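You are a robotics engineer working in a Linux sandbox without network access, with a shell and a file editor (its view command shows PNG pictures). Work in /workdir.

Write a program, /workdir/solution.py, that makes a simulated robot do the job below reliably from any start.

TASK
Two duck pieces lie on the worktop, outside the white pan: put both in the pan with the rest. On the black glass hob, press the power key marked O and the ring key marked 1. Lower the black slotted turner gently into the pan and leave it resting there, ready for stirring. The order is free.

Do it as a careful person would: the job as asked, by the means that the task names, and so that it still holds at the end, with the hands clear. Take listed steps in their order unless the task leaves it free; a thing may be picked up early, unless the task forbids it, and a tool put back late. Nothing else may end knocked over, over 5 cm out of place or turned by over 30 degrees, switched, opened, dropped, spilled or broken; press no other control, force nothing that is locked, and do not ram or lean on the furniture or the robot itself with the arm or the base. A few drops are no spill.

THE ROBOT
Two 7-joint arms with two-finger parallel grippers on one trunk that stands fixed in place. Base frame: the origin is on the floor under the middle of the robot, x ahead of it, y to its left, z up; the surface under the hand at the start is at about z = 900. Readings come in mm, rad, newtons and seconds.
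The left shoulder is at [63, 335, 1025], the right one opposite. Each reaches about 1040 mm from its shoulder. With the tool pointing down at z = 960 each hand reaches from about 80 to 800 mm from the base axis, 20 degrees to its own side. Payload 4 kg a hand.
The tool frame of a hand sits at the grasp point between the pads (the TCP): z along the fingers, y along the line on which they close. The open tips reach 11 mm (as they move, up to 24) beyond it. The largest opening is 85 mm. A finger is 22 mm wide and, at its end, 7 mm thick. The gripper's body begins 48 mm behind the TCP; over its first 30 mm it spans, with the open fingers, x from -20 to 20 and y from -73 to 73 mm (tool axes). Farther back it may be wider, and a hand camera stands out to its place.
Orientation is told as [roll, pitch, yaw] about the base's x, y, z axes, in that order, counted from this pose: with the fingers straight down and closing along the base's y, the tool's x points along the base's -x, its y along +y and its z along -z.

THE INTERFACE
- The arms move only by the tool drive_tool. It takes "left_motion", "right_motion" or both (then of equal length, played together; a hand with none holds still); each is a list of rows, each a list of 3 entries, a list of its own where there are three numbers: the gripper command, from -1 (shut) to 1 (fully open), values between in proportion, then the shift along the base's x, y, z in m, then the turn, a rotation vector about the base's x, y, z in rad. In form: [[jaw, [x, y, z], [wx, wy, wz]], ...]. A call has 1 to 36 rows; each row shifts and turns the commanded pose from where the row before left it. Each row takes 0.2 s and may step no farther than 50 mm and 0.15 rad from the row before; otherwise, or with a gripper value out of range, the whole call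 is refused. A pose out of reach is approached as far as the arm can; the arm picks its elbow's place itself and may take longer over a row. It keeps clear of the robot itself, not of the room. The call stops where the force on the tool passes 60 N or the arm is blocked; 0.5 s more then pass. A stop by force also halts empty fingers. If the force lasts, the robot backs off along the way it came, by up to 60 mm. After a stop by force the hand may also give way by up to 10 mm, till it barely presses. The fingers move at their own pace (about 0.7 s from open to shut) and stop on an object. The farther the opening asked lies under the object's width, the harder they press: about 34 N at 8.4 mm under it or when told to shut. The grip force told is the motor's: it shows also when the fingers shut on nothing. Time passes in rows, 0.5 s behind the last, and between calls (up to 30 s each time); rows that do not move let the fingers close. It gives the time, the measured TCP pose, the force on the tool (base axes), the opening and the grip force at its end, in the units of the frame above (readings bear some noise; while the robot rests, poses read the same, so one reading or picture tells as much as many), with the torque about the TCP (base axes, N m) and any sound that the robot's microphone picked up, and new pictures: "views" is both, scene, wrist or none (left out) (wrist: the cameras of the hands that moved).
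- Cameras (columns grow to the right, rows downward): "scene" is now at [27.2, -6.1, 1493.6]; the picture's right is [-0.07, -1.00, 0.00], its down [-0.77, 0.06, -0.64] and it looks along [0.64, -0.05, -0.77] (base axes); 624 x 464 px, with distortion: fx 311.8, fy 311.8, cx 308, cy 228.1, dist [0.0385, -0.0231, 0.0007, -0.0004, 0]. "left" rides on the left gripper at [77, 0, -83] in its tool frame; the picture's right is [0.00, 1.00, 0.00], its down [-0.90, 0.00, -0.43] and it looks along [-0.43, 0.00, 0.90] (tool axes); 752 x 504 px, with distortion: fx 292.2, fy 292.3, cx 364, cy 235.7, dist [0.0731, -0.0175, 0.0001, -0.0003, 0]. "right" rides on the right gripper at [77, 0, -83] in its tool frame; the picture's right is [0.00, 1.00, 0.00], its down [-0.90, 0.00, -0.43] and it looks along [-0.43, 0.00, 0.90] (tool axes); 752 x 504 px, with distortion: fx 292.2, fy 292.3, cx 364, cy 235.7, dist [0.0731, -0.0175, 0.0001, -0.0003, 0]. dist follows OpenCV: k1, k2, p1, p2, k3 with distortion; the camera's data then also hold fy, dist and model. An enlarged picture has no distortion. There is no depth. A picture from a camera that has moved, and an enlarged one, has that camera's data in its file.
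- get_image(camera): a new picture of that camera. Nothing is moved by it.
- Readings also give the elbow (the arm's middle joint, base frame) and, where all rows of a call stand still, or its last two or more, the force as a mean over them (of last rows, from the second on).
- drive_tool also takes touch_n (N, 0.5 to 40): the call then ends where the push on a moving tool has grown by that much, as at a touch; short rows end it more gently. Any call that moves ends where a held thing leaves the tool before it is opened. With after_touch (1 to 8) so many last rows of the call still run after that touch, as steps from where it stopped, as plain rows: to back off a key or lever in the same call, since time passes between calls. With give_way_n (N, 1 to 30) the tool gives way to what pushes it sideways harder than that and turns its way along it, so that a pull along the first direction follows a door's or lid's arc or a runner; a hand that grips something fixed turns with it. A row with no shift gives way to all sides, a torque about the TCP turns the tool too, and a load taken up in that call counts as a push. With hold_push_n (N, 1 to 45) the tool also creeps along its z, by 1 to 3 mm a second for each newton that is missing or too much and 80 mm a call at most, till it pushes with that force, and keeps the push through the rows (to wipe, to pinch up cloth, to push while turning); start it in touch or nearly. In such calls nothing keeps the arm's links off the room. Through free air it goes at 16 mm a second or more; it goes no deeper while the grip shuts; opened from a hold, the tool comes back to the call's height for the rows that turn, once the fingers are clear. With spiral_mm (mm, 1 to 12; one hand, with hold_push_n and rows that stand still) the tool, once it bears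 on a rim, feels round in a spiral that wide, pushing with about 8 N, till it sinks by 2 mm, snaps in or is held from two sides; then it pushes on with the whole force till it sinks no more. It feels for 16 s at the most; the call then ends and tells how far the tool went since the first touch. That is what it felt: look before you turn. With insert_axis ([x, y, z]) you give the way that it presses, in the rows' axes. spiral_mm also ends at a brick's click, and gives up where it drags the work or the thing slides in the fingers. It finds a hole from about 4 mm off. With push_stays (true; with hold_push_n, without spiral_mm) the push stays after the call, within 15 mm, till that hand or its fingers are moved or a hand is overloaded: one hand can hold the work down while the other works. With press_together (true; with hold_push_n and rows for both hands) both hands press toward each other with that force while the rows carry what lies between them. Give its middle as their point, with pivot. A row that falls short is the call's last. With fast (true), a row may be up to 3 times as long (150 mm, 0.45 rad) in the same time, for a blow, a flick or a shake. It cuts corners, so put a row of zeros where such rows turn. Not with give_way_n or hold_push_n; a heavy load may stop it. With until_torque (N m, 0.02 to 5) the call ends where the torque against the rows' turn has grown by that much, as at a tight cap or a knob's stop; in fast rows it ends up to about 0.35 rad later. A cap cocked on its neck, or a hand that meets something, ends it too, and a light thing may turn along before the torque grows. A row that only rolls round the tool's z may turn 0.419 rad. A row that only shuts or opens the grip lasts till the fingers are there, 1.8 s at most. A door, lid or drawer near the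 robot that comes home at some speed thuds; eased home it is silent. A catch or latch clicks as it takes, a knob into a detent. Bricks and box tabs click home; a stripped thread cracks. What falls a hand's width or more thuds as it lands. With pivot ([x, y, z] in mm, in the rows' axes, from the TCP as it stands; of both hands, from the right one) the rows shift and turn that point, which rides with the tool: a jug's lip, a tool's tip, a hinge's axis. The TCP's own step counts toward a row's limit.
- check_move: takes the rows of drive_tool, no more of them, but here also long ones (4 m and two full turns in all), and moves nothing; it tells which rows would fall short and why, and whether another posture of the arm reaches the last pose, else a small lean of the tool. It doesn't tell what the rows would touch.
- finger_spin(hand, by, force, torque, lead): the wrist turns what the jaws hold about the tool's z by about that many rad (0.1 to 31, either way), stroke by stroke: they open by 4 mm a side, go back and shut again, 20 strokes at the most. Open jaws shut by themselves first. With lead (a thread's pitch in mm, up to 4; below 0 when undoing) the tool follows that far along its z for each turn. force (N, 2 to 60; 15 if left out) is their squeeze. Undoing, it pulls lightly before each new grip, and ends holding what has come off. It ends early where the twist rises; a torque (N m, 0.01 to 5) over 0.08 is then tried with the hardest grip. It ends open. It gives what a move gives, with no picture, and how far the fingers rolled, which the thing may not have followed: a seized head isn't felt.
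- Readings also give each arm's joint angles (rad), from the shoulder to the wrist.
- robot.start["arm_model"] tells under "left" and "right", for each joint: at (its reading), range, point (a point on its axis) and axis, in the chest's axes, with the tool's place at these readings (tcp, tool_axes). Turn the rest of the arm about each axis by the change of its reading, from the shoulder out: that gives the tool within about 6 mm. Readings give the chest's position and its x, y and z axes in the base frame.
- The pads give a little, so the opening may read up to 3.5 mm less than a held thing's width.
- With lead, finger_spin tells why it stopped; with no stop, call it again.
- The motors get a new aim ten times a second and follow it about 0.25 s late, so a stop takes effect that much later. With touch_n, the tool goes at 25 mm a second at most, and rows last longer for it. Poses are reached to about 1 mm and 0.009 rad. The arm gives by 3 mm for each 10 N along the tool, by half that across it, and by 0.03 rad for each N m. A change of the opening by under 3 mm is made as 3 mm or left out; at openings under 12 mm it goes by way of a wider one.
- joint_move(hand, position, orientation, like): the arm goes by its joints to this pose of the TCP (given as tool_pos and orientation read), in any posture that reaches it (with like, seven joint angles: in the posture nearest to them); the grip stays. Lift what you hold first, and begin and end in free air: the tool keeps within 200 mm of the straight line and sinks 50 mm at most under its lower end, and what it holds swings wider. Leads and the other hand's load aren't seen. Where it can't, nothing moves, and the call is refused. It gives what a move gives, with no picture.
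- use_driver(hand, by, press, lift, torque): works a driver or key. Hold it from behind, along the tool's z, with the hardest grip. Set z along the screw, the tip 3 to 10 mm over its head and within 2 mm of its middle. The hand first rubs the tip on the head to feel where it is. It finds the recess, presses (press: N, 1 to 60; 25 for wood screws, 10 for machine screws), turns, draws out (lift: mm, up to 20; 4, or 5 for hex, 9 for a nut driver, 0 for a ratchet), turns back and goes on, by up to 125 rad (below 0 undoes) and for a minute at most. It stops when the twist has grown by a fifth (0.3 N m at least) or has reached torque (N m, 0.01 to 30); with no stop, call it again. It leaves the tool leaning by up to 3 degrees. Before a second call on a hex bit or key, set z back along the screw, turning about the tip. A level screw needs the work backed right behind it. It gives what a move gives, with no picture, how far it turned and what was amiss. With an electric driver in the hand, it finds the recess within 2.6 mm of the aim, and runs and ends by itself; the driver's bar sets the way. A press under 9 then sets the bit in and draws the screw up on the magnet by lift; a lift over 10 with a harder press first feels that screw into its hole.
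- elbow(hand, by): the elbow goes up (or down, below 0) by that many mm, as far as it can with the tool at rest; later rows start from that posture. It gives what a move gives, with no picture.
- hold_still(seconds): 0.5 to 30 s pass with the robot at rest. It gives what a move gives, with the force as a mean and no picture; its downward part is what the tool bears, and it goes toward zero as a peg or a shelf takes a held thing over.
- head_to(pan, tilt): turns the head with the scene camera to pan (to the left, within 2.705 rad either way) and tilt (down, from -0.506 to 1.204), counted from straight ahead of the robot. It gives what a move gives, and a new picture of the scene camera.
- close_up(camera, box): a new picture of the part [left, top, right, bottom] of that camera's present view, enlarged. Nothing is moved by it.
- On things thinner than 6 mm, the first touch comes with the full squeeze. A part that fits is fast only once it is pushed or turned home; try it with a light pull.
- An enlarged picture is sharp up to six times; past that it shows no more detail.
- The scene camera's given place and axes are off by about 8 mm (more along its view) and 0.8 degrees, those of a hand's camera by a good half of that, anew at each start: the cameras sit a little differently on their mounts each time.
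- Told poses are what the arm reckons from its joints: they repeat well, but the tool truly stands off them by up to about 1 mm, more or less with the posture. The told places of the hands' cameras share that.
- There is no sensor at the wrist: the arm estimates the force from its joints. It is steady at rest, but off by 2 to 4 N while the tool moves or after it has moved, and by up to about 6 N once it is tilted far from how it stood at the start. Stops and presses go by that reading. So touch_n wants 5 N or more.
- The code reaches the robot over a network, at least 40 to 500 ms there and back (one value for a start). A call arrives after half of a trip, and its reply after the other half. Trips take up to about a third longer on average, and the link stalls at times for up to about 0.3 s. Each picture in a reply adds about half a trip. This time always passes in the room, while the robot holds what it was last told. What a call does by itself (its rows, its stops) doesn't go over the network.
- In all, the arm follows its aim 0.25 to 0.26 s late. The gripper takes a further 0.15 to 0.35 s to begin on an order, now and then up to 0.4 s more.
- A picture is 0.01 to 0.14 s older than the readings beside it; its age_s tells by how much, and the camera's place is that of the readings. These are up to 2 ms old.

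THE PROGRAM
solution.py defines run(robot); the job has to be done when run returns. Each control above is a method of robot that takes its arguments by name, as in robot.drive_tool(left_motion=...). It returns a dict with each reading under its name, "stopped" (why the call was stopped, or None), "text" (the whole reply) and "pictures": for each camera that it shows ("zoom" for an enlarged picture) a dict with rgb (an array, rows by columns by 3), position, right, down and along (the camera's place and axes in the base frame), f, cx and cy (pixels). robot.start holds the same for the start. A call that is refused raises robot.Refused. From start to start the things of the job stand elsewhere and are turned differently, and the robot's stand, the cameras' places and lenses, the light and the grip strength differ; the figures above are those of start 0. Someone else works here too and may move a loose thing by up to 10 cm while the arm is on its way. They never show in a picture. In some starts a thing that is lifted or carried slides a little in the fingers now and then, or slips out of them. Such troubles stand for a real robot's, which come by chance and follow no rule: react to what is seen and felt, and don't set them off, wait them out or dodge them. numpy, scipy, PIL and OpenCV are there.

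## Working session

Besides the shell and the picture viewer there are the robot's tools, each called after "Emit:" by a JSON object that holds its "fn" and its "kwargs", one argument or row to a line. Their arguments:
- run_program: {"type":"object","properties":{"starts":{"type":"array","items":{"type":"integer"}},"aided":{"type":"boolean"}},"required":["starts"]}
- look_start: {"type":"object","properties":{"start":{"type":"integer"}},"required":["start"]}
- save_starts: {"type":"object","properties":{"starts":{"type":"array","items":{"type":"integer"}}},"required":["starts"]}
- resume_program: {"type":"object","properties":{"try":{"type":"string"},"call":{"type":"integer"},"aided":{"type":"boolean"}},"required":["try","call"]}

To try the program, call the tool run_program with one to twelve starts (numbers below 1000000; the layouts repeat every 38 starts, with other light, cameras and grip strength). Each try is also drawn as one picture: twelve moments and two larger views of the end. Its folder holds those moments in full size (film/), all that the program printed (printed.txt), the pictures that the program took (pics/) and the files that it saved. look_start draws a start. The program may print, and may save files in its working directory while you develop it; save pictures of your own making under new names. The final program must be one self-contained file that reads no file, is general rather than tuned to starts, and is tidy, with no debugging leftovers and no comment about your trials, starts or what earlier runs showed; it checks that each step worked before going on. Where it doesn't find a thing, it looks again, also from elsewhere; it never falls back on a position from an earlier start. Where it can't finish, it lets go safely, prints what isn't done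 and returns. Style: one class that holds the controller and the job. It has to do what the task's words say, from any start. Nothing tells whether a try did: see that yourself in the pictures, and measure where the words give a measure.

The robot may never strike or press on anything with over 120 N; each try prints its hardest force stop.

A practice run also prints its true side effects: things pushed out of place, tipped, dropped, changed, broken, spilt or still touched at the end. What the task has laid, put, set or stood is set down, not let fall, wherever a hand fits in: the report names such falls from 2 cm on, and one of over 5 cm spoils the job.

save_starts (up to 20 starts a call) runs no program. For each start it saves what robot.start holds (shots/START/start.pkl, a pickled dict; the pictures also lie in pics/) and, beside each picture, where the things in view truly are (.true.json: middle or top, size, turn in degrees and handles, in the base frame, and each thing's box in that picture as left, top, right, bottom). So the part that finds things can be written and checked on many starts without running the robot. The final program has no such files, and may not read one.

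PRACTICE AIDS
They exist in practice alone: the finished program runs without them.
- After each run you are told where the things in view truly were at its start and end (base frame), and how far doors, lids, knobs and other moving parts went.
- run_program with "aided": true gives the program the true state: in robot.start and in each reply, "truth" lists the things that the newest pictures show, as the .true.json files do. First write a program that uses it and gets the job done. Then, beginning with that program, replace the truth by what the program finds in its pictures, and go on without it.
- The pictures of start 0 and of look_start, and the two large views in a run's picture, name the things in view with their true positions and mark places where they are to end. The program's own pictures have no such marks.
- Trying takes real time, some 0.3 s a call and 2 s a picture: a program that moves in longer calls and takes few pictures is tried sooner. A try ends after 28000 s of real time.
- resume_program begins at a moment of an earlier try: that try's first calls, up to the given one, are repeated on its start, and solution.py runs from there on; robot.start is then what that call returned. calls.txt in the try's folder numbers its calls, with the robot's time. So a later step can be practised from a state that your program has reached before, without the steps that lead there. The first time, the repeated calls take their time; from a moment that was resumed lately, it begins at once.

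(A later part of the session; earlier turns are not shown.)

Emit:
{"fn": "run_program", "kwargs": {
  "starts": [94,95,96,97,98,99,100,101,102,103,107,108]
}}

```text
start 94: the program ran to its end; ended at 284 s after 132 calls; force stops 0; side effects: none; picture: runs/037_start94/film.png
truly, at the start (base frame, mm): duck piece middle [372.0, -46.0, 914.0], turned 170.0 degrees; shallow casserole pan middle [835.0, -158.0, 934.0], turned -90.0 degrees; duck piece middle [387.0, -124.0, 912.0], turned 84.0 degrees; hob power key middle [574.0, -40.0, 905.0], slid to -0.0 (shut 0.0, open 2.0); left zone key middle [574.0, -190.0, 905.0], slid to -0.0 (shut 0.0, open 2.0); slotted turner middle [762.0, 148.0, 916.0], turned 167.0 degrees; minus key middle [574.0, -85.0, 905.0], slid to -0.0 (shut 0.0, open 2.0); plus key middle [574.0, -125.0, 905.0], slid to -0.0 (shut 0.0, open 2.0); middle zone key middle [574.0, -245.0, 905.0], slid to -0.0 (shut 0.0, open 2.0); right zone key middle [574.0, -300.0, 905.0], slid to -0.0 (shut 0.0, open 2.0); steel mixing bowl middle [665.0, 350.0, 950.0], turned -90.0 degrees
truly, at the end (base frame, mm): duck piece middle [806.0, -153.0, 927.0], turned 175.0 degrees; shallow casserole pan middle [835.0, -158.0, 934.0], turned -90.0 degrees; duck piece middle [826.0, -187.0, 924.0], turned 70.0 degrees; hob power key middle [574.0, -40.0, 905.0], slid to -0.0 (shut 0.0, open 2.0); left zone key middle [574.0, -190.0, 905.0], slid to -0.0 (shut 0.0, open 2.0); slotted turner middle [792.0, -171.0, 954.0], turned 14.0 degrees; measuring jug middle [650.0, 665.0, 972.0], turned -102.0 degrees; steel mixing bowl middle [665.0, 350.0, 950.0], turned -90.0 degrees; wire skimmer middle [726.0, -612.0, 916.0],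 turned -114.0 degrees; whisk middle [700.0, 520.0, 927.0], turned 178.0 degrees; right zone key middle [574.0, -300.0, 905.0], slid to -0.0 (shut 0.0, open 2.0); spoon rest middle [693.0, -375.0, 915.0], turned -89.0 degrees; kettle switch middle [789.0, 680.0, 938.0], turned to 0.0 degrees (shut 0.0, open 14.0); middle zone key middle [574.0, -245.0, 905.0], slid to -0.0 (shut 0.0, open 2.0); top pan drawer unit pan drawer middle [589.0, -400.0, 776.0], slid to 0.0 (shut 0.0, open 635.0)
truly, parts that move: hob power key slides from 0 (shut) to 2 (open) mm: -0 at the start, -0 to 1.4 on the way, -0 at the end; left zone key slides from 0 (shut) to 2 (open) mm: -0 at the start, -0 to 1.5 on the way, -0 at the end; minus key slides from 0 (shut) to 2 (open) mm: -0 at the start, -0 to -0 on the way, -0 at the end; plus key slides from 0 (shut) to 2 (open) mm: -0 at the start, -0 to -0 on the way, -0 at the end; middle zone key slides from 0 (shut) to 2 (open) mm: -0 at the start, -0 to -0 on the way, -0 at the end; right zone key slides from 0 (shut) to 2 (open) mm: -0 at the start, -0 to -0 on the way, -0 at the end; kettle switch turns from 0 (shut) to 14 (open) degrees: 0 at the start, 0 to 0 on the way, 0 at the end; top pan drawer unit pan drawer slides from 0 (shut) to 635 (open) mm: 0 at the start, 0 to 0 on the way, 0 at the end
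All done.

start 95: the program ran to its end; ended at 223 s after 113 calls; force stops 0; side effects: none; picture: runs/037_start95/film.png
truly, at the start (base frame, mm): duck piece middle [434.0, 4.0, 914.0], turned -7.0 degrees; shallow casserole pan middle [786.0, -108.0, 934.0], turned -90.0 degrees; duck piece middle [250.0, -230.0, 912.0], turned 81.0 degrees; hob power key middle [524.0, 10.0, 905.0], slid to -0.0 (shut 0.0, open 2.0); left zone key middle [524.0, -140.0, 905.0], slid to -0.0 (shut 0.0, open 2.0); slotted turner middle [606.0, 166.0, 916.0], turned 4.0 degrees; right zone key middle [524.0, -250.0, 905.0], slid to -0.0 (shut 0.0, open 2.0); middle zone key middle [524.0, -195.0, 905.0], slid to -0.0 (shut 0.0, open 2.0); plus key middle [524.0, -75.0, 905.0], slid to -0.0 (shut 0.0, open 2.0); minus key middle [524.0, -35.0, 905.0], slid to -0.0 (shut 0.0, open 2.0); spoon rest middle [643.0, -325.0, 915.0], turned -89.0 degrees; duck piece middle [680.0, -133.0, 921.0], turned -90.0 degrees; duck piece middle [695.0, -188.0, 921.0], turned -90.0 degrees; duck piece middle [705.0, -151.0, 923.0], turned -90.0 degrees; duck piece middle [719.0, -205.0, 924.0], turned -90.0 degrees; duck piece middle [701.0, -104.0, 919.0], turned -90.0 degrees
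truly, at the end (base frame, mm): duck piece middle [797.0, -133.0, 923.0], turned 28.0 degrees; shallow casserole pan middle [786.0, -108.0, 934.0], turned -90.0 degrees; duck piece middle [761.0, -121.0, 923.0], turned 96.0 degrees; hob power key middle [524.0, 10.0, 905.0], slid to -0.0 (shut 0.0, open 2.0); left zone key middle [524.0, -140.0, 905.0], slid to -0.0 (shut 0.0, open 2.0); slotted turner middle [738.0, -118.0, 955.0], turned 19.0 degrees; measuring jug middle [600.0, 715.0, 972.0], turned -102.0 degrees; steel mixing bowl middle [615.0, 400.0, 950.0], turned -90.0 degrees; whisk middle [650.0, 570.0, 927.0], turned 178.0 degrees; wire skimmer middle [677.0, -562.0, 916.0], turned -114.0 degrees; spoon rest middle [643.0, -325.0, 915.0], turned -89.0 degrees; kettle switch middle [739.0, 730.0, 938.0], turned to 0.0 degrees (shut 0.0, open 14.0); right zone key middle [524.0, -250.0, 905.0], slid to -0.0 (shut 0.0, open 2.0); trivet middle [600.0, -850.0, 909.0], turned -90.0 degrees; kettle lid middle [841.0, 689.0, 1115.0], turned to -0.0 degrees (shut 0.0, open 82.0); kettle middle [820.0, 671.0, 1014.0], turned -140.0 degrees
truly, parts that move: hob power key slides from 0 (shut) to 2 (open) mm: -0 at the start, -0 to 0.3 on the way, -0 at the end; left zone key slides from 0 (shut) to 2 (open) mm: -0 at the start, -0 to 1.1 on the way, -0 at the end; right zone key slides from 0 (shut) to 2 (open) mm: -0 at the start, -0 to -0 on the way, -0 at the end; middle zone key slides from 0 (shut) to 2 (open) mm: -0 at the start, -0 to -0 on the way, -0 at the end; plus key slides from 0 (shut) to 2 (open) mm: -0 at the start, -0 to -0 on the way, -0 at the end; minus key slides from 0 (shut) to 2 (open) mm: -0 at the start, -0 to -0 on the way, -0 at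 the end; kettle switch turns from 0 (shut) to 14 (open) degrees: 0 at the start, 0 to 0 on the way, 0 at the end; top drawer unit drawer slides from 0 (shut) to 635 (open) mm: 0 at the start, 0 to 0 on the way, 0 at the end
All done.

start 96: the program ran to its end; ended at 289 s after 147 calls; force stops 0; side effects: none; picture: runs/037_start96/film.png
truly, at the start (base frame, mm): duck piece middle [348.0, 46.0, 914.0], turned -73.0 degrees; shallow casserole pan middle [785.0, -108.0, 934.0], turned -90.0 degrees; duck piece middle [338.0, -288.0, 912.0], turned -69.0 degrees; hob power key middle [524.0, 10.0, 905.0], slid to -0.0 (shut 0.0, open 2.0); left zone key middle [524.0, -140.0, 905.0], slid to -0.0 (shut 0.0, open 2.0); slotted turner middle [687.0, 218.0, 916.0], turned -178.0 degrees; right zone key middle [524.0, -250.0, 905.0], slid to -0.0 (shut 0.0, open 2.0); middle zone key middle [524.0, -195.0, 905.0], slid to -0.0 (shut 0.0, open 2.0); plus key middle [524.0, -75.0, 905.0], slid to -0.0 (shut 0.0, open 2.0); minus key middle [524.0, -35.0, 905.0], slid to -0.0 (shut 0.0, open 2.0); spoon rest middle [643.0, -325.0, 915.0], turned -89.0 degrees; duck piece middle [695.0, -188.0, 921.0], turned -90.0 degrees; duck piece middle [680.0, -134.0, 921.0], turned -90.0 degrees; duck piece middle [719.0, -205.0, 924.0], turned -90.0 degrees; duck piece middle [705.0, -151.0, 923.0], turned -90.0 degrees; duck piece middle [701.0, -105.0, 919.0], turned -90.0 degrees
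truly, at the end (base frame, mm): duck piece middle [801.0, -140.0, 925.0], turned -95.0 degrees; shallow casserole pan middle [785.0, -108.0, 934.0], turned -90.0 degrees; duck piece middle [755.0, -123.0, 922.0], turned -111.0 degrees; hob power key middle [524.0, 10.0, 905.0], slid to -0.0 (shut 0.0, open 2.0); left zone key middle [524.0, -140.0, 905.0], slid to -0.0 (shut 0.0, open 2.0); slotted turner middle [741.0, -121.0, 954.0], turned 17.0 degrees; measuring jug middle [600.0, 715.0, 972.0], turned -102.0 degrees; steel mixing bowl middle [615.0, 400.0, 950.0], turned -90.0 degrees; whisk middle [650.0, 570.0, 927.0], turned 178.0 degrees; wire skimmer middle [676.0, -562.0, 916.0], turned -114.0 degrees; spoon rest middle [643.0, -325.0, 915.0], turned -89.0 degrees; kettle switch middle [739.0, 730.0, 938.0], turned to 0.0 degrees (shut 0.0, open 14.0); trivet middle [600.0, -850.0, 909.0], turned -90.0 degrees; right zone key middle [524.0, -250.0, 905.0], slid to -0.0 (shut 0.0, open 2.0); kettle lid middle [842.0, 689.0, 1115.0], turned to -0.0 degrees (shut 0.0, open 82.0); kettle middle [820.0, 671.0, 1014.0], turned -140.0 degrees
truly, parts that move: hob power key slides from 0 (shut) to 2 (open) mm: -0 at the start, -0 to 1.5 on the way, -0 at the end; left zone key slides from 0 (shut) to 2 (open) mm: -0 at the start, -0 to 1.4 on the way, -0 at the end; right zone key slides from 0 (shut) to 2 (open) mm: -0 at the start, -0 to -0 on the way, -0 at the end; middle zone key slides from 0 (shut) to 2 (open) mm: -0 at the start, -0 to -0 on the way, -0 at the end; plus key slides from 0 (shut) to 2 (open) mm: -0 at the start, -0 to -0 on the way, -0 at the end; minus key slides from 0 (shut) to 2 (open) mm: -0 at the start, -0 to -0 on the way, -0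 at the end; kettle switch turns from 0 (shut) to 14 (open) degrees: 0 at the start, 0 to 0 on the way, 0 at the end; kettle lid turns from 0 (shut) to 82 (open) degrees: -0 at the start, -0 to -0 on the way, -0 at the end
Turner: the fingers shut at 0 mm
All done.

start 97: the program ran to its end; ended at 237 s after 122 calls; force stops 0; side effects: none; picture: runs/037_start97/film.png
truly, at the start (base frame, mm): duck piece middle [339.0, 135.0, 914.0], turned -44.0 degrees; shallow casserole pan middle [785.0, -108.0, 934.0], turned -90.0 degrees; duck piece middle [394.0, -225.0, 912.0], turned -29.0 degrees; hob power key middle [524.0, 10.0, 905.0], slid to -0.0 (shut 0.0, open 2.0); left zone key middle [524.0, -140.0, 905.0], slid to -0.0 (shut 0.0, open 2.0); slotted turner middle [641.0, 170.0, 916.0], turned 16.0 degrees; middle zone key middle [524.0, -195.0, 905.0], slid to -0.0 (shut 0.0, open 2.0); right zone key middle [524.0, -250.0, 905.0], slid to -0.0 (shut 0.0, open 2.0); plus key middle [524.0, -75.0, 905.0], slid to -0.0 (shut 0.0, open 2.0); minus key middle [524.0, -35.0, 905.0], slid to -0.0 (shut 0.0, open 2.0); duck piece middle [680.0, -134.0, 921.0], turned -90.0 degrees; duck piece middle [695.0, -188.0, 921.0], turned -90.0 degrees; spoon rest middle [643.0, -325.0, 915.0], turned -89.0 degrees; duck piece middle [705.0, -151.0, 923.0], turned -90.0 degrees; duck piece middle [701.0, -105.0, 919.0], turned -90.0 degrees; duck piece middle [684.0, -44.0, 924.0], turned -90.0 degrees
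truly, at the end (base frame, mm): duck piece middle [799.0, -135.0, 924.0], turned -102.0 degrees; shallow casserole pan middle [785.0, -108.0, 934.0], turned -90.0 degrees; duck piece middle [758.0, -119.0, 924.0], turned -88.0 degrees; hob power key middle [524.0, 10.0, 905.0], slid to -0.0 (shut 0.0, open 2.0); left zone key middle [524.0, -140.0, 905.0], slid to -0.0 (shut 0.0, open 2.0); slotted turner middle [741.0, -120.0, 954.0], turned 17.0 degrees; measuring jug middle [600.0, 715.0, 972.0], turned -102.0 degrees; steel mixing bowl middle [615.0, 400.0, 950.0], turned -90.0 degrees; whisk middle [650.0, 570.0, 927.0], turned 178.0 degrees; wire skimmer middle [676.0, -562.0, 916.0], turned -114.0 degrees; spoon rest middle [643.0, -325.0, 915.0], turned -89.0 degrees; kettle switch middle [739.0, 730.0, 938.0], turned to 0.0 degrees (shut 0.0, open 14.0); right zone key middle [524.0, -250.0, 905.0], slid to -0.0 (shut 0.0, open 2.0); trivet middle [600.0, -850.0, 909.0], turned -90.0 degrees; kettle lid middle [842.0, 689.0, 1115.0], turned to -0.0 degrees (shut 0.0, open 82.0); kettle middle [820.0, 671.0, 1014.0], turned -140.0 degrees
truly, parts that move: hob power key slides from 0 (shut) to 2 (open) mm: -0 at the start, -0 to 1.4 on the way, -0 at the end; left zone key slides from 0 (shut) to 2 (open) mm: -0 at the start, -0 to 1.4 on the way, -0 at the end; middle zone key slides from 0 (shut) to 2 (open) mm: -0 at the start, -0 to -0 on the way, -0 at the end; right zone key slides from 0 (shut) to 2 (open) mm: -0 at the start, -0 to -0 on the way, -0 at the end; plus key slides from 0 (shut) to 2 (open) mm: -0 at the start, -0 to -0 on the way, -0 at the end; minus key slides from 0 (shut) to 2 (open) mm: -0 at the start, -0 to -0 on the way, -0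 at the end; kettle switch turns from 0 (shut) to 14 (open) degrees: 0 at the start, 0 to 0 on the way, 0 at the end; kettle lid turns from 0 (shut) to 82 (open) degrees: -0 at the start, -0 to -0 on the way, -0 at the end
All done.

start 98: the program ran to its end; ended at 251 s after 111 calls; force stops 0; side effects: none; picture: runs/037_start98/film.png
truly, at the start (base frame, mm): duck piece middle [385.0, 74.0, 914.0], turned -81.0 degrees; shallow casserole pan middle [786.0, -208.0, 934.0], turned -90.0 degrees; duck piece middle [250.0, -127.0, 912.0], turned 89.0 degrees; hob power key middle [524.0, -90.0, 905.0], slid to -0.0 (shut 0.0, open 2.0); left zone key middle [524.0, -240.0, 905.0], slid to -0.0 (shut 0.0, open 2.0); slotted turner middle [695.0, 105.0, 916.0], turned 17.0 degrees; plus key middle [524.0, -175.0, 905.0], slid to -0.0 (shut 0.0, open 2.0); middle zone key middle [524.0, -295.0, 905.0], slid to -0.0 (shut 0.0, open 2.0); minus key middle [524.0, -135.0, 905.0], slid to -0.0 (shut 0.0, open 2.0); right zone key middle [524.0, -350.0, 905.0], slid to -0.0 (shut 0.0, open 2.0); duck piece middle [680.0, -233.0, 921.0], turned -90.0 degrees; duck piece middle [684.0, -143.0, 924.0], turned -90.0 degrees; duck piece middle [701.0, -204.0, 919.0], turned -90.0 degrees; duck piece middle [695.0, -288.0, 921.0], turned -90.0 degrees; duck piece middle [705.0, -251.0, 923.0], turned -90.0 degrees; steel mixing bowl middle [615.0, 300.0, 950.0], turned -90.0 degrees
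truly, at the end (base frame, mm): duck piece middle [794.0, -253.0, 924.0], turned -81.0 degrees; shallow casserole pan middle [786.0, -208.0, 934.0], turned -90.0 degrees; duck piece middle [766.0, -224.0, 924.0], turned 101.0 degrees; hob power key middle [524.0, -90.0, 905.0], slid to -0.0 (shut 0.0, open 2.0); left zone key middle [524.0, -240.0, 905.0], slid to -0.0 (shut 0.0, open 2.0); slotted turner middle [737.0, -220.0, 955.0], turned 10.0 degrees; measuring jug middle [600.0, 615.0, 972.0], turned -102.0 degrees; right zone key middle [524.0, -350.0, 905.0], slid to -0.0 (shut 0.0, open 2.0); wire skimmer middle [677.0, -662.0, 916.0], turned -114.0 degrees; spoon rest middle [643.0, -425.0, 915.0], turned -89.0 degrees; whisk middle [650.0, 470.0, 927.0], turned 178.0 degrees; kettle switch middle [739.0, 630.0, 938.0], turned to 0.0 degrees (shut 0.0, open 14.0); steel mixing bowl middle [615.0, 300.0, 950.0], turned -90.0 degrees; middle zone key middle [524.0, -295.0, 905.0], slid to -0.0 (shut 0.0, open 2.0); kettle lid middle [841.0, 589.0, 1115.0], turned to -0.0 degrees (shut 0.0, open 82.0); top pan drawer unit pan drawer middle [539.0, -450.0, 776.0], slid to 0.0 (shut 0.0, open 635.0)
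truly, parts that move: hob power key slides from 0 (shut) to 2 (open) mm: -0 at the start, -0 to 1.4 on the way, -0 at the end; left zone key slides from 0 (shut) to 2 (open) mm: -0 at the start, -0 to 1.4 on the way, -0 at the end; plus key slides from 0 (shut) to 2 (open) mm: -0 at the start, -0 to -0 on the way, -0 at the end; middle zone key slides from 0 (shut) to 2 (open) mm: -0 at the start, -0 to -0 on the way, -0 at the end; minus key slides from 0 (shut) to 2 (open) mm: -0 at the start, -0 to -0 on the way, -0 at the end; right zone key slides from 0 (shut) to 2 (open) mm: -0 at the start, -0 to -0 on the way, -0 at the end; kettle switch turns from 0 (shut) to 14 (open) degrees: 0 at the start, 0 to 0 on the way, 0 at the end; kettle lid turns from 0 (shut) to 82 (open) degrees: -0 at the start, -0 to -0 on the way, -0 at the end
All done.

start 99: the program ran to its end; ended at 269 s after 135 calls; force stops 0; side effects: none; picture: runs/037_start99/film.png
truly, at the start (base frame, mm): duck piece middle [400.0, 145.0, 914.0], turned 137.0 degrees; shallow casserole pan middle [786.0, -108.0, 934.0], turned -90.0 degrees; duck piece middle [268.0, -104.0, 912.0], turned -117.0 degrees; hob power key middle [524.0, 10.0, 905.0], slid to -0.0 (shut 0.0, open 2.0); left zone key middle [524.0, -140.0, 905.0], slid to -0.0 (shut 0.0, open 2.0); slotted turner middle [695.0, 203.0, 916.0], turned 176.0 degrees; right zone key middle [524.0, -250.0, 905.0], slid to -0.0 (shut 0.0, open 2.0); middle zone key middle [524.0, -195.0, 905.0], slid to -0.0 (shut 0.0, open 2.0); plus key middle [524.0, -75.0, 905.0], slid to -0.0 (shut 0.0, open 2.0); minus key middle [524.0, -35.0, 905.0], slid to -0.0 (shut 0.0, open 2.0); spoon rest middle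 [643.0, -325.0, 915.0], turned -89.0 degrees; duck piece middle [680.0, -133.0, 921.0], turned -90.0 degrees; duck piece middle [695.0, -188.0, 921.0], turned -90.0 degrees; duck piece middle [705.0, -151.0, 923.0], turned -90.0 degrees; duck piece middle [719.0, -205.0, 924.0], turned -90.0 degrees; duck piece middle [701.0, -104.0, 919.0], turned -90.0 degrees
truly, at the end (base frame, mm): duck piece middle [814.0, -147.0, 926.0], turned 41.0 degrees; shallow casserole pan middle [786.0, -108.0, 934.0], turned -90.0 degrees; duck piece middle [765.0, -131.0, 922.0], turned -179.0 degrees; hob power key middle [524.0, 10.0, 905.0], slid to -0.0 (shut 0.0, open 2.0); left zone key middle [524.0, -140.0, 905.0], slid to -0.0 (shut 0.0, open 2.0); slotted turner middle [740.0, -120.0, 955.0], turned 18.0 degrees; measuring jug middle [600.0, 715.0, 972.0], turned -102.0 degrees; steel mixing bowl middle [615.0, 400.0, 950.0], turned -90.0 degrees; whisk middle [650.0, 570.0, 927.0], turned 178.0 degrees; wire skimmer middle [677.0, -562.0, 916.0], turned -114.0 degrees; spoon rest middle [643.0, -325.0, 915.0], turned -89.0 degrees; kettle switch middle [739.0, 730.0, 938.0], turned to 0.0 degrees (shut 0.0, open 14.0); right zone key middle [524.0, -250.0, 905.0], slid to -0.0 (shut 0.0, open 2.0); trivet middle [600.0, -850.0, 909.0], turned -90.0 degrees; kettle lid middle [841.0, 689.0, 1115.0], turned to -0.0 degrees (shut 0.0, open 82.0); kettle middle [820.0, 671.0, 1014.0], turned -140.0 degrees
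truly, parts that move: hob power key slides from 0 (shut) to 2 (open) mm: -0 at the start, -0 to 1.1 on the way, -0 at the end; left zone key slides from 0 (shut) to 2 (open) mm: -0 at the start, -0 to 1.3 on the way, -0 at the end; right zone key slides from 0 (shut) to 2 (open) mm: -0 at the start, -0 to -0 on the way, -0 at the end; middle zone key slides from 0 (shut) to 2 (open) mm: -0 at the start, -0 to -0 on the way, -0 at the end; plus key slides from 0 (shut) to 2 (open) mm: -0 at the start, -0 to -0 on the way, -0 at the end; minus key slides from 0 (shut) to 2 (open) mm: -0 at the start, -0 to -0 on the way, -0 at the end; kettle switch turns from 0 (shut) to 14 (open) degrees: 0 at the start, 0 to 0 on the way, 0 at the end; kettle lid turns from 0 (shut) to 82 (open) degrees: -0 at the start, -0 to -0 on the way, -0 at the end
All done.

start 100: the program ran to its end; ended at 248 s after 116 calls; force stops 0; side effects: none; picture: runs/037_start100/film.png
truly, at the start (base frame, mm): duck piece middle [365.0, 250.0, 914.0], turned -66.0 degrees; shallow casserole pan middle [785.0, -108.0, 934.0], turned -90.0 degrees; duck piece middle [293.0, 42.0, 912.0], turned -141.0 degrees; hob power key middle [524.0, 10.0, 905.0], slid to -0.0 (shut 0.0, open 2.0); left zone key middle [524.0, -140.0, 905.0], slid to -0.0 (shut 0.0, open 2.0); slotted turner middle [577.0, 204.0, 916.0], turned -14.0 degrees; plus key middle [524.0, -75.0, 905.0], slid to -0.0 (shut 0.0, open 2.0); middle zone key middle [524.0, -195.0, 905.0], slid to -0.0 (shut 0.0, open 2.0); minus key middle [524.0, -35.0, 905.0], slid to -0.0 (shut 0.0, open 2.0); right zone key middle [524.0, -250.0, 905.0], slid to -0.0 (shut 0.0, open 2.0); steel mixing bowl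 middle [615.0, 400.0, 950.0], turned -90.0 degrees; duck piece middle [680.0, -134.0, 921.0], turned -90.0 degrees; duck piece middle [684.0, -44.0, 924.0], turned -90.0 degrees; duck piece middle [701.0, -105.0, 919.0], turned -90.0 degrees; duck piece middle [695.0, -188.0, 921.0], turned -90.0 degrees; duck piece middle [705.0, -151.0, 923.0], turned -90.0 degrees
truly, at the end (base frame, mm): duck piece middle [795.0, -143.0, 925.0], turned -89.0 degrees; shallow casserole pan middle [785.0, -108.0, 934.0], turned -90.0 degrees; duck piece middle [766.0, -123.0, 924.0], turned 143.0 degrees; hob power key middle [524.0, 10.0, 905.0], slid to -0.0 (shut 0.0, open 2.0); left zone key middle [524.0, -140.0, 905.0], slid to -0.0 (shut 0.0, open 2.0); slotted turner middle [734.0, -125.0, 955.0], turned 17.0 degrees; measuring jug middle [600.0, 715.0, 972.0], turned -102.0 degrees; steel mixing bowl middle [615.0, 400.0, 950.0], turned -90.0 degrees; whisk middle [650.0, 570.0, 927.0], turned 178.0 degrees; wire skimmer middle [676.0, -562.0, 916.0], turned -114.0 degrees; spoon rest middle [643.0, -325.0, 915.0], turned -89.0 degrees; kettle switch middle [739.0, 730.0, 938.0], turned to 0.0 degrees (shut 0.0, open 14.0); trivet middle [600.0, -850.0, 909.0], turned -90.0 degrees; right zone key middle [524.0, -250.0, 905.0], slid to -0.0 (shut 0.0, open 2.0); kettle lid middle [842.0, 689.0, 1115.0], turned to -0.0 degrees (shut 0.0, open 82.0); kettle middle [820.0, 671.0, 1014.0], turned -140.0 degrees
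truly, parts that move: hob power key slides from 0 (shut) to 2 (open) mm: -0 at the start, -0 to 1.5 on the way, -0 at the end; left zone key slides from 0 (shut) to 2 (open) mm: -0 at the start, -0 to 1.2 on the way, -0 at the end; plus key slides from 0 (shut) to 2 (open) mm: -0 at the start, -0 to -0 on the way, -0 at the end; middle zone key slides from 0 (shut) to 2 (open) mm: -0 at the start, -0 to -0 on the way, -0 at the end; minus key slides from 0 (shut) to 2 (open) mm: -0 at the start, -0 to -0 on the way, -0 at the end; right zone key slides from 0 (shut) to 2 (open) mm: -0 at the start, -0 to -0 on the way, -0 at the end; kettle switch turns from 0 (shut) to 14 (open) degrees: 0 at the start, 0 to 0 on the way, 0 at the end; kettle lid turns from 0 (shut) to 82 (open) degrees: -0 at the start, -0 to -0 on the way, -0 at the end
All done.

start 101: the program ran to its end; ended at 226 s after 119 calls; force stops 0; side effects: none; picture: runs/037_start101/film.png
truly, at the start (base frame, mm): duck piece middle [385.0, 63.0, 914.0], turned 138.0 degrees; shallow casserole pan middle [786.0, -208.0, 934.0], turned -90.0 degrees; duck piece middle [264.0, -39.0, 912.0], turned -91.0 degrees; hob power key middle [524.0, -90.0, 905.0], slid to -0.0 (shut 0.0, open 2.0); left zone key middle [524.0, -240.0, 905.0], slid to -0.0 (shut 0.0, open 2.0); slotted turner middle [632.0, 120.0, 916.0], turned -4.0 degrees; middle zone key middle [524.0, -295.0, 905.0], slid to -0.0 (shut 0.0, open 2.0); right zone key middle [524.0, -350.0, 905.0], slid to -0.0 (shut 0.0, open 2.0); plus key middle [524.0, -175.0, 905.0], slid to -0.0 (shut 0.0, open 2.0); minus key middle [524.0, -135.0, 905.0], slid to -0.0 (shut 0.0, open 2.0); steel mixing bowl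 middle [615.0, 300.0, 950.0], turned -90.0 degrees; duck piece middle [680.0, -233.0, 921.0], turned -90.0 degrees; duck piece middle [695.0, -288.0, 921.0], turned -90.0 degrees; spoon rest middle [643.0, -425.0, 915.0], turned -89.0 degrees; duck piece middle [701.0, -204.0, 919.0], turned -90.0 degrees; duck piece middle [684.0, -143.0, 924.0], turned -90.0 degrees
truly, at the end (base frame, mm): duck piece middle [805.0, -245.0, 926.0], turned 91.0 degrees; shallow casserole pan middle [786.0, -208.0, 934.0], turned -90.0 degrees; duck piece middle [757.0, -223.0, 922.0], turned -60.0 degrees; hob power key middle [524.0, -90.0, 905.0], slid to -0.0 (shut 0.0, open 2.0); left zone key middle [524.0, -240.0, 905.0], slid to -0.0 (shut 0.0, open 2.0); slotted turner middle [734.0, -218.0, 955.0], turned 10.0 degrees; measuring jug middle [600.0, 615.0, 972.0], turned -102.0 degrees; right zone key middle [524.0, -350.0, 905.0], slid to -0.0 (shut 0.0, open 2.0); wire skimmer middle [677.0, -662.0, 916.0], turned -114.0 degrees; whisk middle [650.0, 470.0, 927.0], turned 178.0 degrees; spoon rest middle [643.0, -425.0, 915.0], turned -89.0 degrees; kettle switch middle [739.0, 630.0, 938.0], turned to 0.0 degrees (shut 0.0, open 14.0); steel mixing bowl middle [615.0, 300.0, 950.0], turned -90.0 degrees; middle zone key middle [524.0, -295.0, 905.0], slid to -0.0 (shut 0.0, open 2.0); kettle lid middle [841.0, 589.0, 1115.0], turned to -0.0 degrees (shut 0.0, open 82.0); top pan drawer unit pan drawer middle [539.0, -450.0, 776.0], slid to 0.0 (shut 0.0, open 635.0)
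truly, parts that move: hob power key slides from 0 (shut) to 2 (open) mm: -0 at the start, -0 to 1.4 on the way, -0 at the end; left zone key slides from 0 (shut) to 2 (open) mm: -0 at the start, -0 to 1.5 on the way, -0 at the end; middle zone key slides from 0 (shut) to 2 (open) mm: -0 at the start, -0 to -0 on the way, -0 at the end; right zone key slides from 0 (shut) to 2 (open) mm: -0 at the start, -0 to -0 on the way, -0 at the end; plus key slides from 0 (shut) to 2 (open) mm: -0 at the start, -0 to -0 on the way, -0 at the end; minus key slides from 0 (shut) to 2 (open) mm: -0 at the start, -0 to -0 on the way, -0 at the end; kettle switch turns from 0 (shut) to 14 (open) degrees: 0 at the start, 0 to 0 on the way, 0 at the end; kettle lid turns from 0 (shut) to 82 (open) degrees: -0 at the start, -0 to -0 on the way, -0 at the end
All done.

start 102: the program ran to its end; ended at 222 s after 114 calls; force stops 0; side effects: none; picture: runs/037_start102/film.png
truly, at the start (base frame, mm): duck piece middle [387.0, 4.0, 914.0], turned 104.0 degrees; shallow casserole pan middle [785.0, -108.0, 934.0], turned -90.0 degrees; duck piece middle [283.0, 27.0, 912.0], turned 110.0 degrees; hob power key middle [524.0, 10.0, 905.0], slid to -0.0 (shut 0.0, open 2.0); left zone key middle [524.0, -140.0, 905.0], slid to -0.0 (shut 0.0, open 2.0); slotted turner middle [529.0, 240.0, 916.0], turned -2.0 degrees; middle zone key middle [524.0, -195.0, 905.0], slid to -0.0 (shut 0.0, open 2.0); right zone key middle [524.0, -250.0, 905.0], slid to -0.0 (shut 0.0, open 2.0); plus key middle [524.0, -75.0, 905.0], slid to -0.0 (shut 0.0, open 2.0); minus key middle [524.0, -35.0, 905.0], slid to -0.0 (shut 0.0, open 2.0); duck piece middle [680.0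, -134.0, 921.0], turned -90.0 degrees; duck piece middle [695.0, -188.0, 921.0], turned -90.0 degrees; spoon rest middle [643.0, -325.0, 915.0], turned -89.0 degrees; duck piece middle [705.0, -151.0, 923.0], turned -90.0 degrees; duck piece middle [701.0, -105.0, 919.0], turned -90.0 degrees; duck piece middle [684.0, -44.0, 924.0], turned -90.0 degrees
truly, at the end (base frame, mm): duck piece middle [804.0, -139.0, 931.0], turned 103.0 degrees; shallow casserole pan middle [785.0, -108.0, 934.0], turned -90.0 degrees; duck piece middle [755.0, -128.0, 922.0], turned 34.0 degrees; hob power key middle [524.0, 10.0, 905.0], slid to -0.0 (shut 0.0, open 2.0); left zone key middle [524.0, -140.0, 905.0], slid to -0.0 (shut 0.0, open 2.0); slotted turner middle [739.0, -112.0, 954.0], turned 18.0 degrees; measuring jug middle [600.0, 715.0, 972.0], turned -102.0 degrees; steel mixing bowl middle [615.0, 400.0, 950.0], turned -90.0 degrees; whisk middle [650.0, 570.0, 927.0], turned 178.0 degrees; wire skimmer middle [676.0, -562.0, 916.0], turned -114.0 degrees; spoon rest middle [643.0, -325.0, 915.0], turned -89.0 degrees; kettle switch middle [739.0, 730.0, 938.0], turned to 0.0 degrees (shut 0.0, open 14.0); right zone key middle [524.0, -250.0, 905.0], slid to -0.0 (shut 0.0, open 2.0); trivet middle [600.0, -850.0, 909.0], turned -90.0 degrees; kettle lid middle [842.0, 689.0, 1115.0], turned to -0.0 degrees (shut 0.0, open 82.0); kettle middle [820.0, 671.0, 1014.0], turned -140.0 degrees
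truly, parts that move: hob power key slides from 0 (shut) to 2 (open) mm: -0 at the start, -0 to 1.3 on the way, -0 at the end; left zone key slides from 0 (shut) to 2 (open) mm: -0 at the start, -0 to 1.3 on the way, -0 at the end; middle zone key slides from 0 (shut) to 2 (open) mm: -0 at the start, -0 to -0 on the way, -0 at the end; right zone key slides from 0 (shut) to 2 (open) mm: -0 at the start, -0 to -0 on the way, -0 at the end; plus key slides from 0 (shut) to 2 (open) mm: -0 at the start, -0 to -0 on the way, -0 at the end; minus key slides from 0 (shut) to 2 (open) mm: -0 at the start, -0 to -0 on the way, -0 at the end; kettle switch turns from 0 (shut) to 14 (open) degrees: 0 at the start, 0 to 0 on the way, 0 at the end; kettle lid turns from 0 (shut) to 82 (open) degrees: -0 at the start, -0 to -0 on the way, -0 at the end
All done.

start 103: the program ran to its end; ended at 268 s after 138 calls; force stops 0; side effects: none; picture: runs/037_start103/film.png
truly, at the start (base frame, mm): duck piece middle [323.0, 80.0, 914.0], turned -31.0 degrees; shallow casserole pan middle [785.0, -158.0, 934.0], turned -90.0 degrees; duck piece middle [318.0, -281.0, 912.0], turned -14.0 degrees; hob power key middle [524.0, -40.0, 905.0], slid to -0.0 (shut 0.0, open 2.0); left zone key middle [524.0, -190.0, 905.0], slid to -0.0 (shut 0.0, open 2.0); slotted turner middle [679.0, 174.0, 916.0], turned -177.0 degrees; minus key middle [524.0, -85.0, 905.0], slid to -0.0 (shut 0.0, open 2.0); middle zone key middle [524.0, -245.0, 905.0], slid to -0.0 (shut 0.0, open 2.0); plus key middle [524.0, -125.0, 905.0], slid to -0.0 (shut 0.0, open 2.0); right zone key middle [524.0, -300.0, 905.0], slid to -0.0 (shut 0.0, open 2.0); steel mixing bowl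 middle [615.0, 350.0, 950.0], turned -90.0 degrees
truly, at the end (base frame, mm): duck piece middle [804.0, -185.0, 925.0], turned -88.0 degrees; shallow casserole pan middle [785.0, -158.0, 934.0], turned -90.0 degrees; duck piece middle [761.0, -174.0, 924.0], turned -78.0 degrees; hob power key middle [524.0, -40.0, 905.0], slid to -0.0 (shut 0.0, open 2.0); left zone key middle [524.0, -190.0, 905.0], slid to -0.0 (shut 0.0, open 2.0); slotted turner middle [741.0, -165.0, 954.0], turned 17.0 degrees; measuring jug middle [600.0, 665.0, 972.0], turned -102.0 degrees; wire skimmer middle [676.0, -612.0, 916.0], turned -114.0 degrees; whisk middle [650.0, 520.0, 927.0], turned 178.0 degrees; steel mixing bowl middle [615.0, 350.0, 950.0], turned -90.0 degrees; spoon rest middle [643.0, -375.0, 915.0], turned -89.0 degrees; right zone key middle [524.0, -300.0, 905.0], slid to -0.0 (shut 0.0, open 2.0); kettle switch middle [739.0, 680.0, 938.0], turned to 0.0 degrees (shut 0.0, open 14.0); kettle lid middle [842.0, 639.0, 1115.0], turned to -0.0 degrees (shut 0.0, open 82.0); middle zone key middle [524.0, -245.0, 905.0], slid to -0.0 (shut 0.0, open 2.0); kettle middle [820.0, 621.0, 1014.0], turned -140.0 degrees
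truly, parts that move: hob power key slides from 0 (shut) to 2 (open) mm: -0 at the start, -0 to 1.5 on the way, -0 at the end; left zone key slides from 0 (shut) to 2 (open) mm: -0 at the start, -0 to 1.3 on the way, -0 at the end; minus key slides from 0 (shut) to 2 (open) mm: -0 at the start, -0 to -0 on the way, -0 at the end; middle zone key slides from 0 (shut) to 2 (open) mm: -0 at the start, -0 to -0 on the way, -0 at the end; plus key slides from 0 (shut) to 2 (open) mm: -0 at the start, -0 to -0 on the way, -0 at the end; right zone key slides from 0 (shut) to 2 (open) mm: -0 at the start, -0 to -0 on the way, -0 at the end; kettle switch turns from 0 (shut) to 14 (open) degrees: 0 at the start, 0 to 0 on the way, 0 at the end; kettle lid turns from 0 (shut) to 82 (open) degrees: -0 at the start, -0 to -0 on the way, -0 at the end
All done.

start 107: the program ran to its end; ended at 219 s after 113 calls; force stops 0; side effects: none; picture: runs/037_start107/film.png
truly, at the start (base frame, mm): duck piece middle [469.0, -90.0, 914.0], turned -149.0 degrees; shallow casserole pan middle [786.0, -108.0, 934.0], turned -90.0 degrees; duck piece middle [308.0, 66.0, 912.0], turned 81.0 degrees; hob power key middle [524.0, 10.0, 905.0], slid to -0.0 (shut 0.0, open 2.0); left zone key middle [524.0, -140.0, 905.0], slid to -0.0 (shut 0.0, open 2.0); slotted turner middle [658.0, 217.0, 916.0], turned -2.0 degrees; middle zone key middle [524.0, -195.0, 905.0], slid to -0.0 (shut 0.0, open 2.0); right zone key middle [524.0, -250.0, 905.0], slid to -0.0 (shut 0.0, open 2.0); plus key middle [524.0, -75.0, 905.0], slid to -0.0 (shut 0.0, open 2.0); minus key middle [524.0, -35.0, 905.0], slid to -0.0 (shut 0.0, open 2.0); spoon rest middle [643.0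, -325.0, 915.0], turned -89.0 degrees; duck piece middle [680.0, -133.0, 921.0], turned -90.0 degrees; duck piece middle [695.0, -188.0, 921.0], turned -90.0 degrees; duck piece middle [705.0, -151.0, 923.0], turned -90.0 degrees; duck piece middle [719.0, -205.0, 924.0], turned -90.0 degrees; duck piece middle [701.0, -104.0, 919.0], turned -90.0 degrees
truly, at the end (base frame, mm): duck piece middle [801.0, -144.0, 925.0], turned -84.0 degrees; shallow casserole pan middle [785.0, -108.0, 934.0], turned -90.0 degrees; duck piece middle [756.0, -124.0, 924.0], turned 97.0 degrees; hob power key middle [524.0, 10.0, 905.0], slid to -0.0 (shut 0.0, open 2.0); left zone key middle [524.0, -140.0, 905.0], slid to -0.0 (shut 0.0, open 2.0); slotted turner middle [743.0, -127.0, 955.0], turned 18.0 degrees; measuring jug middle [600.0, 715.0, 972.0], turned -102.0 degrees; steel mixing bowl middle [615.0, 400.0, 950.0], turned -90.0 degrees; whisk middle [650.0, 570.0, 927.0], turned 178.0 degrees; wire skimmer middle [677.0, -562.0, 916.0], turned -114.0 degrees; spoon rest middle [643.0, -325.0, 915.0], turned -89.0 degrees; kettle switch middle [739.0, 730.0, 938.0], turned to 0.0 degrees (shut 0.0, open 14.0); right zone key middle [524.0, -250.0, 905.0], slid to -0.0 (shut 0.0, open 2.0); trivet middle [600.0, -850.0, 909.0], turned -90.0 degrees; kettle lid middle [841.0, 689.0, 1115.0], turned to -0.0 degrees (shut 0.0, open 82.0); kettle middle [820.0, 671.0, 1014.0], turned -140.0 degrees
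truly, parts that move: hob power key slides from 0 (shut) to 2 (open) mm: -0 at the start, -0 to 1.4 on the way, -0 at the end; left zone key slides from 0 (shut) to 2 (open) mm: -0 at the start, -0 to 1.3 on the way, -0 at the end; middle zone key slides from 0 (shut) to 2 (open) mm: -0 at the start, -0 to -0 on the way, -0 at the end; right zone key slides from 0 (shut) to 2 (open) mm: -0 at the start, -0 to -0 on the way, -0 at the end; plus key slides from 0 (shut) to 2 (open) mm: -0 at the start, -0 to -0 on the way, -0 at the end; minus key slides from 0 (shut) to 2 (open) mm: -0 at the start, -0 to -0 on the way, -0 at the end; kettle switch turns from 0 (shut) to 14 (open) degrees: 0 at the start, 0 to 0 on the way, 0 at the end; kettle lid turns from 0 (shut) to 82 (open) degrees: -0 at the start, -0 to -0 on the way, -0 at the end
All done.

start 108: the program ran to its end; ended at 268 s after 125 calls; force stops 0; side effects: none; picture: runs/037_start108/film.png
truly, at the start (base frame, mm): duck piece middle [455.0, 57.0, 914.0], turned -77.0 degrees; shallow casserole pan middle [786.0, -208.0, 934.0], turned -90.0 degrees; duck piece middle [349.0, -247.0, 912.0], turned 36.0 degrees; hob power key middle [524.0, -90.0, 905.0], slid to -0.0 (shut 0.0, open 2.0); left zone key middle [524.0, -240.0, 905.0], slid to -0.0 (shut 0.0, open 2.0); slotted turner middle [690.0, 77.0, 916.0], turned 165.0 degrees; plus key middle [524.0, -175.0, 905.0], slid to -0.0 (shut 0.0, open 2.0); minus key middle [524.0, -135.0, 905.0], slid to -0.0 (shut 0.0, open 2.0); middle zone key middle [524.0, -295.0, 905.0], slid to -0.0 (shut 0.0, open 2.0); right zone key middle [524.0, -350.0, 905.0], slid to -0.0 (shut 0.0, open 2.0); steel mixing bowl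 middle [615.0, 300.0, 950.0], turned -90.0 degrees
truly, at the end (base frame, mm): duck piece middle [782.0, -228.0, 925.0], turned -156.0 degrees; shallow casserole pan middle [786.0, -208.0, 934.0], turned -90.0 degrees; duck piece middle [844.0, -224.0, 924.0], turned 137.0 degrees; hob power key middle [524.0, -90.0, 905.0], slid to -0.0 (shut 0.0, open 2.0); left zone key middle [524.0, -240.0, 905.0], slid to -0.0 (shut 0.0, open 2.0); slotted turner middle [739.0, -217.0, 956.0], turned 10.0 degrees; measuring jug middle [600.0, 615.0, 972.0], turned -102.0 degrees; right zone key middle [524.0, -350.0, 905.0], slid to -0.0 (shut 0.0, open 2.0); wire skimmer middle [677.0, -662.0, 916.0], turned -114.0 degrees; whisk middle [650.0, 470.0, 927.0], turned 178.0 degrees; spoon rest middle [643.0, -425.0, 915.0], turned -89.0 degrees; kettle switch middle [739.0, 630.0, 938.0], turned to 0.0 degrees (shut 0.0, open 14.0); steel mixing bowl middle [615.0, 300.0, 950.0], turned -90.0 degrees; middle zone key middle [524.0, -295.0, 905.0], slid to -0.0 (shut 0.0, open 2.0); kettle lid middle [841.0, 589.0, 1115.0], turned to -0.0 degrees (shut 0.0, open 82.0); top pan drawer unit pan drawer middle [539.0, -450.0, 776.0], slid to 0.0 (shut 0.0, open 635.0)
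truly, parts that move: hob power key slides from 0 (shut) to 2 (open) mm: -0 at the start, -0 to 1.5 on the way, -0 at the end; left zone key slides from 0 (shut) to 2 (open) mm: -0 at the start, -0 to 1.2 on the way, -0 at the end; plus key slides from 0 (shut) to 2 (open) mm: -0 at the start, -0 to -0 on the way, -0 at the end; minus key slides from 0 (shut) to 2 (open) mm: -0 at the start, -0 to -0 on the way, -0 at the end; middle zone key slides from 0 (shut) to 2 (open) mm: -0 at the start, -0 to -0 on the way, -0 at the end; right zone key slides from 0 (shut) to 2 (open) mm: -0 at the start, -0 to -0 on the way, -0 at the end; kettle switch turns from 0 (shut) to 14 (open) degrees: 0 at the start, 0 to 0 on the way, 0 at the end; kettle lid turns from 0 (shut) to 82 (open) degrees: -0 at the start, -0 to -0 on the way, -0 at the end
All done.
```

View /workdir/runs/037_start95/film.png

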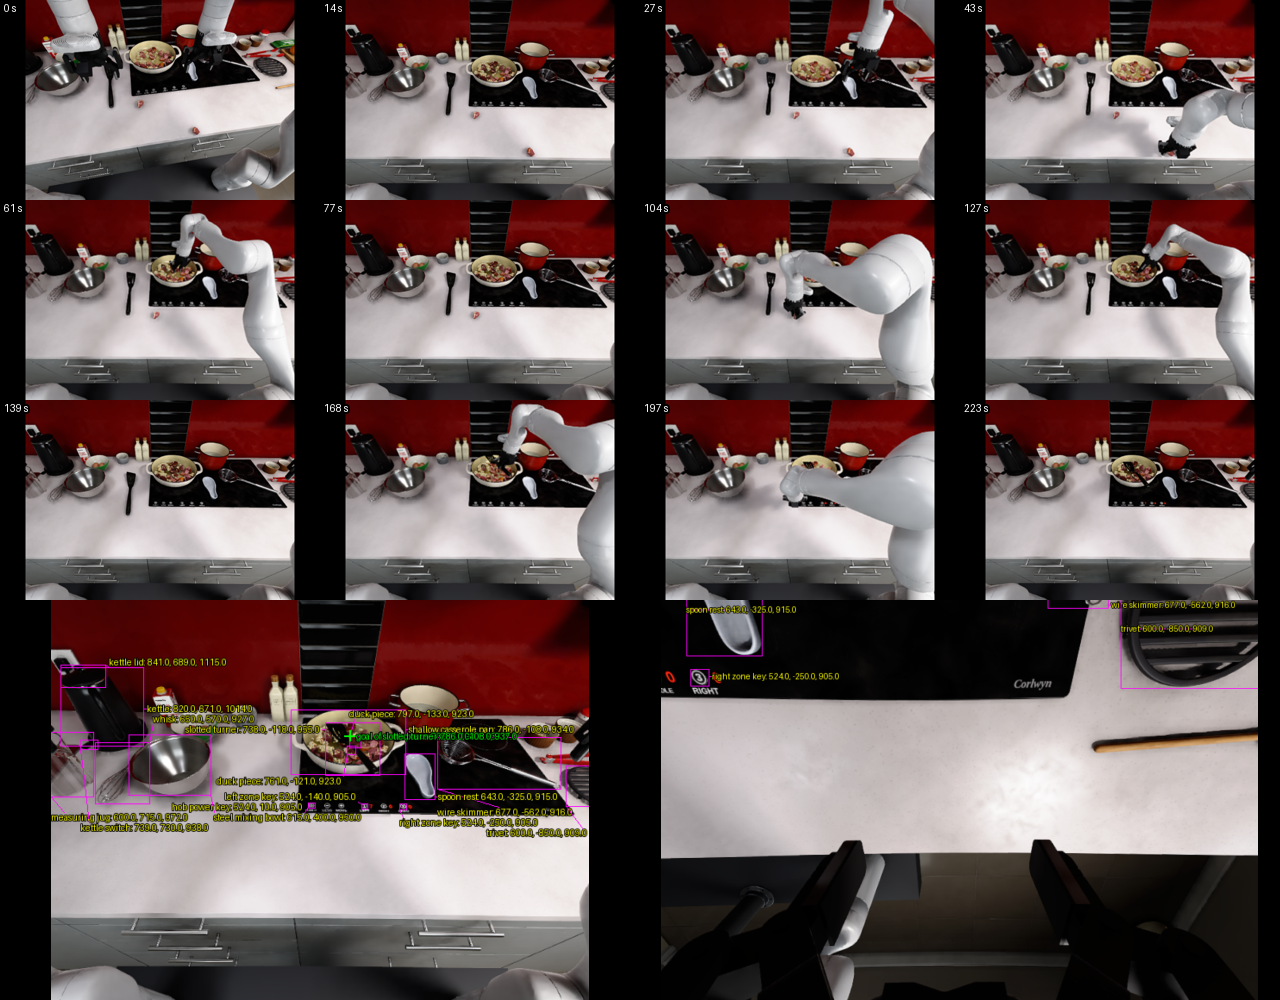

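View /workdir/runs/037_start96/film.png

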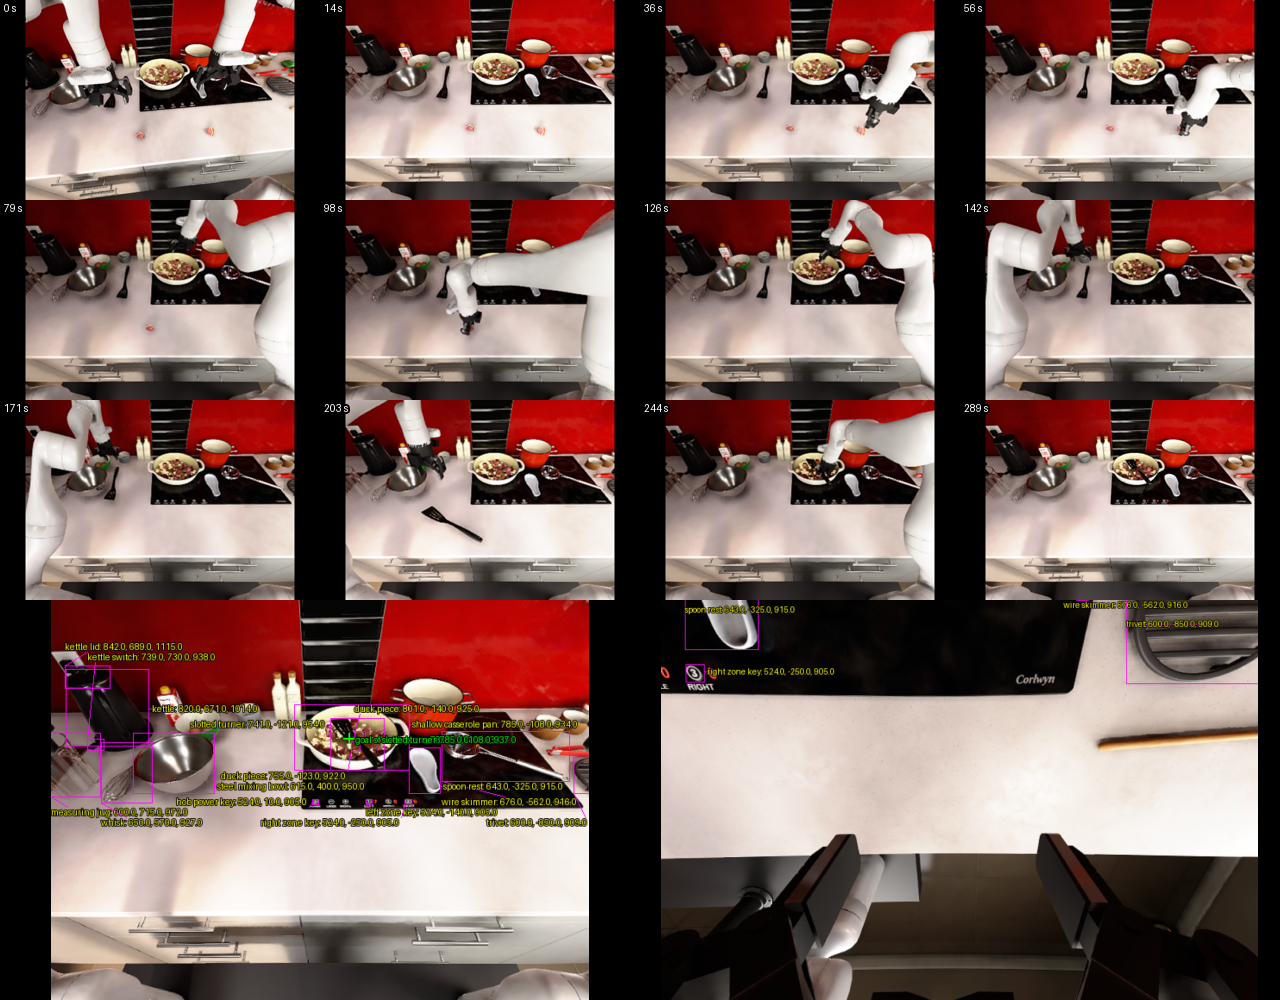

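```bash
cd /workdir; ls runs/037_start95/pics runs/037_start95/film; tail -32 runs/037_start95/calls.txt | cut -c1-200
```

```text
runs/037_start95/film:
00_0s.png
01_14s.png
02_27s.png
03_43s.png
04_61s.png
05_77s.png
06_104s.png
07_127s.png
08_139s.png
09_168s.png
10_197s.png
11_223s.png

runs/037_start95/pics:
000_left.json
000_left.png
000_right.json
000_right.png
000_scene.json
000_scene.png
005_scene.json
005_scene.png
006_scene.json
006_scene.png
008_left.json
008_left.png
012_right.json
012_right.png
016_scene.json
016_scene.png
018_right.json
018_right.png
021_right.json
021_right.png
036_right.json
036_right.png
044_right.json
044_right.png
048_scene.json
048_scene.png
050_right.json
050_right.png
053_right.json
053_right.png
077_right.json
077_right.png
084_right.json
084_right.png
088_scene.json
088_scene.png
089_scene.json
089_scene.png
091_right.json
091_right.png
094_right.json
094_right.png
100_right.json
100_right.png
103_right.json
103_right.png
113_right.json
113_right.png
116_right.json
116_right.png
117_zoom.json
117_zoom.png
126_right.json
126_right.png
127_zoom.json
127_zoom.png
136_right.json
136_right.png
137_zoom.json
137_zoom.png
82 165.9 s get_image
83 167.6 s drive_tool
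84 169.5 s drive_tool
85 175.8 s drive_tool
86 177.5 s drive_tool
87 178.9 s drive_tool
88 181.0 s drive_tool
89 182.7 s drive_tool
90 182.8 s get_image
91 187.0 s drive_tool
92 187.2 s get_image
93 188.1 s close_up
94 190.1 s drive_tool
95 192.2 s drive_tool
96 195.7 s drive_tool
97 197.0 s drive_tool
98 198.6 s drive_tool
99 200.1 s drive_tool
100 202.1 s drive_tool
101 202.3 s get_image
102 203.4 s close_up
103 205.4 s drive_tool
104 207.5 s drive_tool
105 211.0 s drive_tool
106 212.2 s drive_tool
107 213.9 s drive_tool
108 215.3 s drive_tool
109 216.6 s drive_tool
110 216.8 s get_image
111 217.8 s close_up
112 220.0 s drive_tool
113 222.7 s joint_move
```

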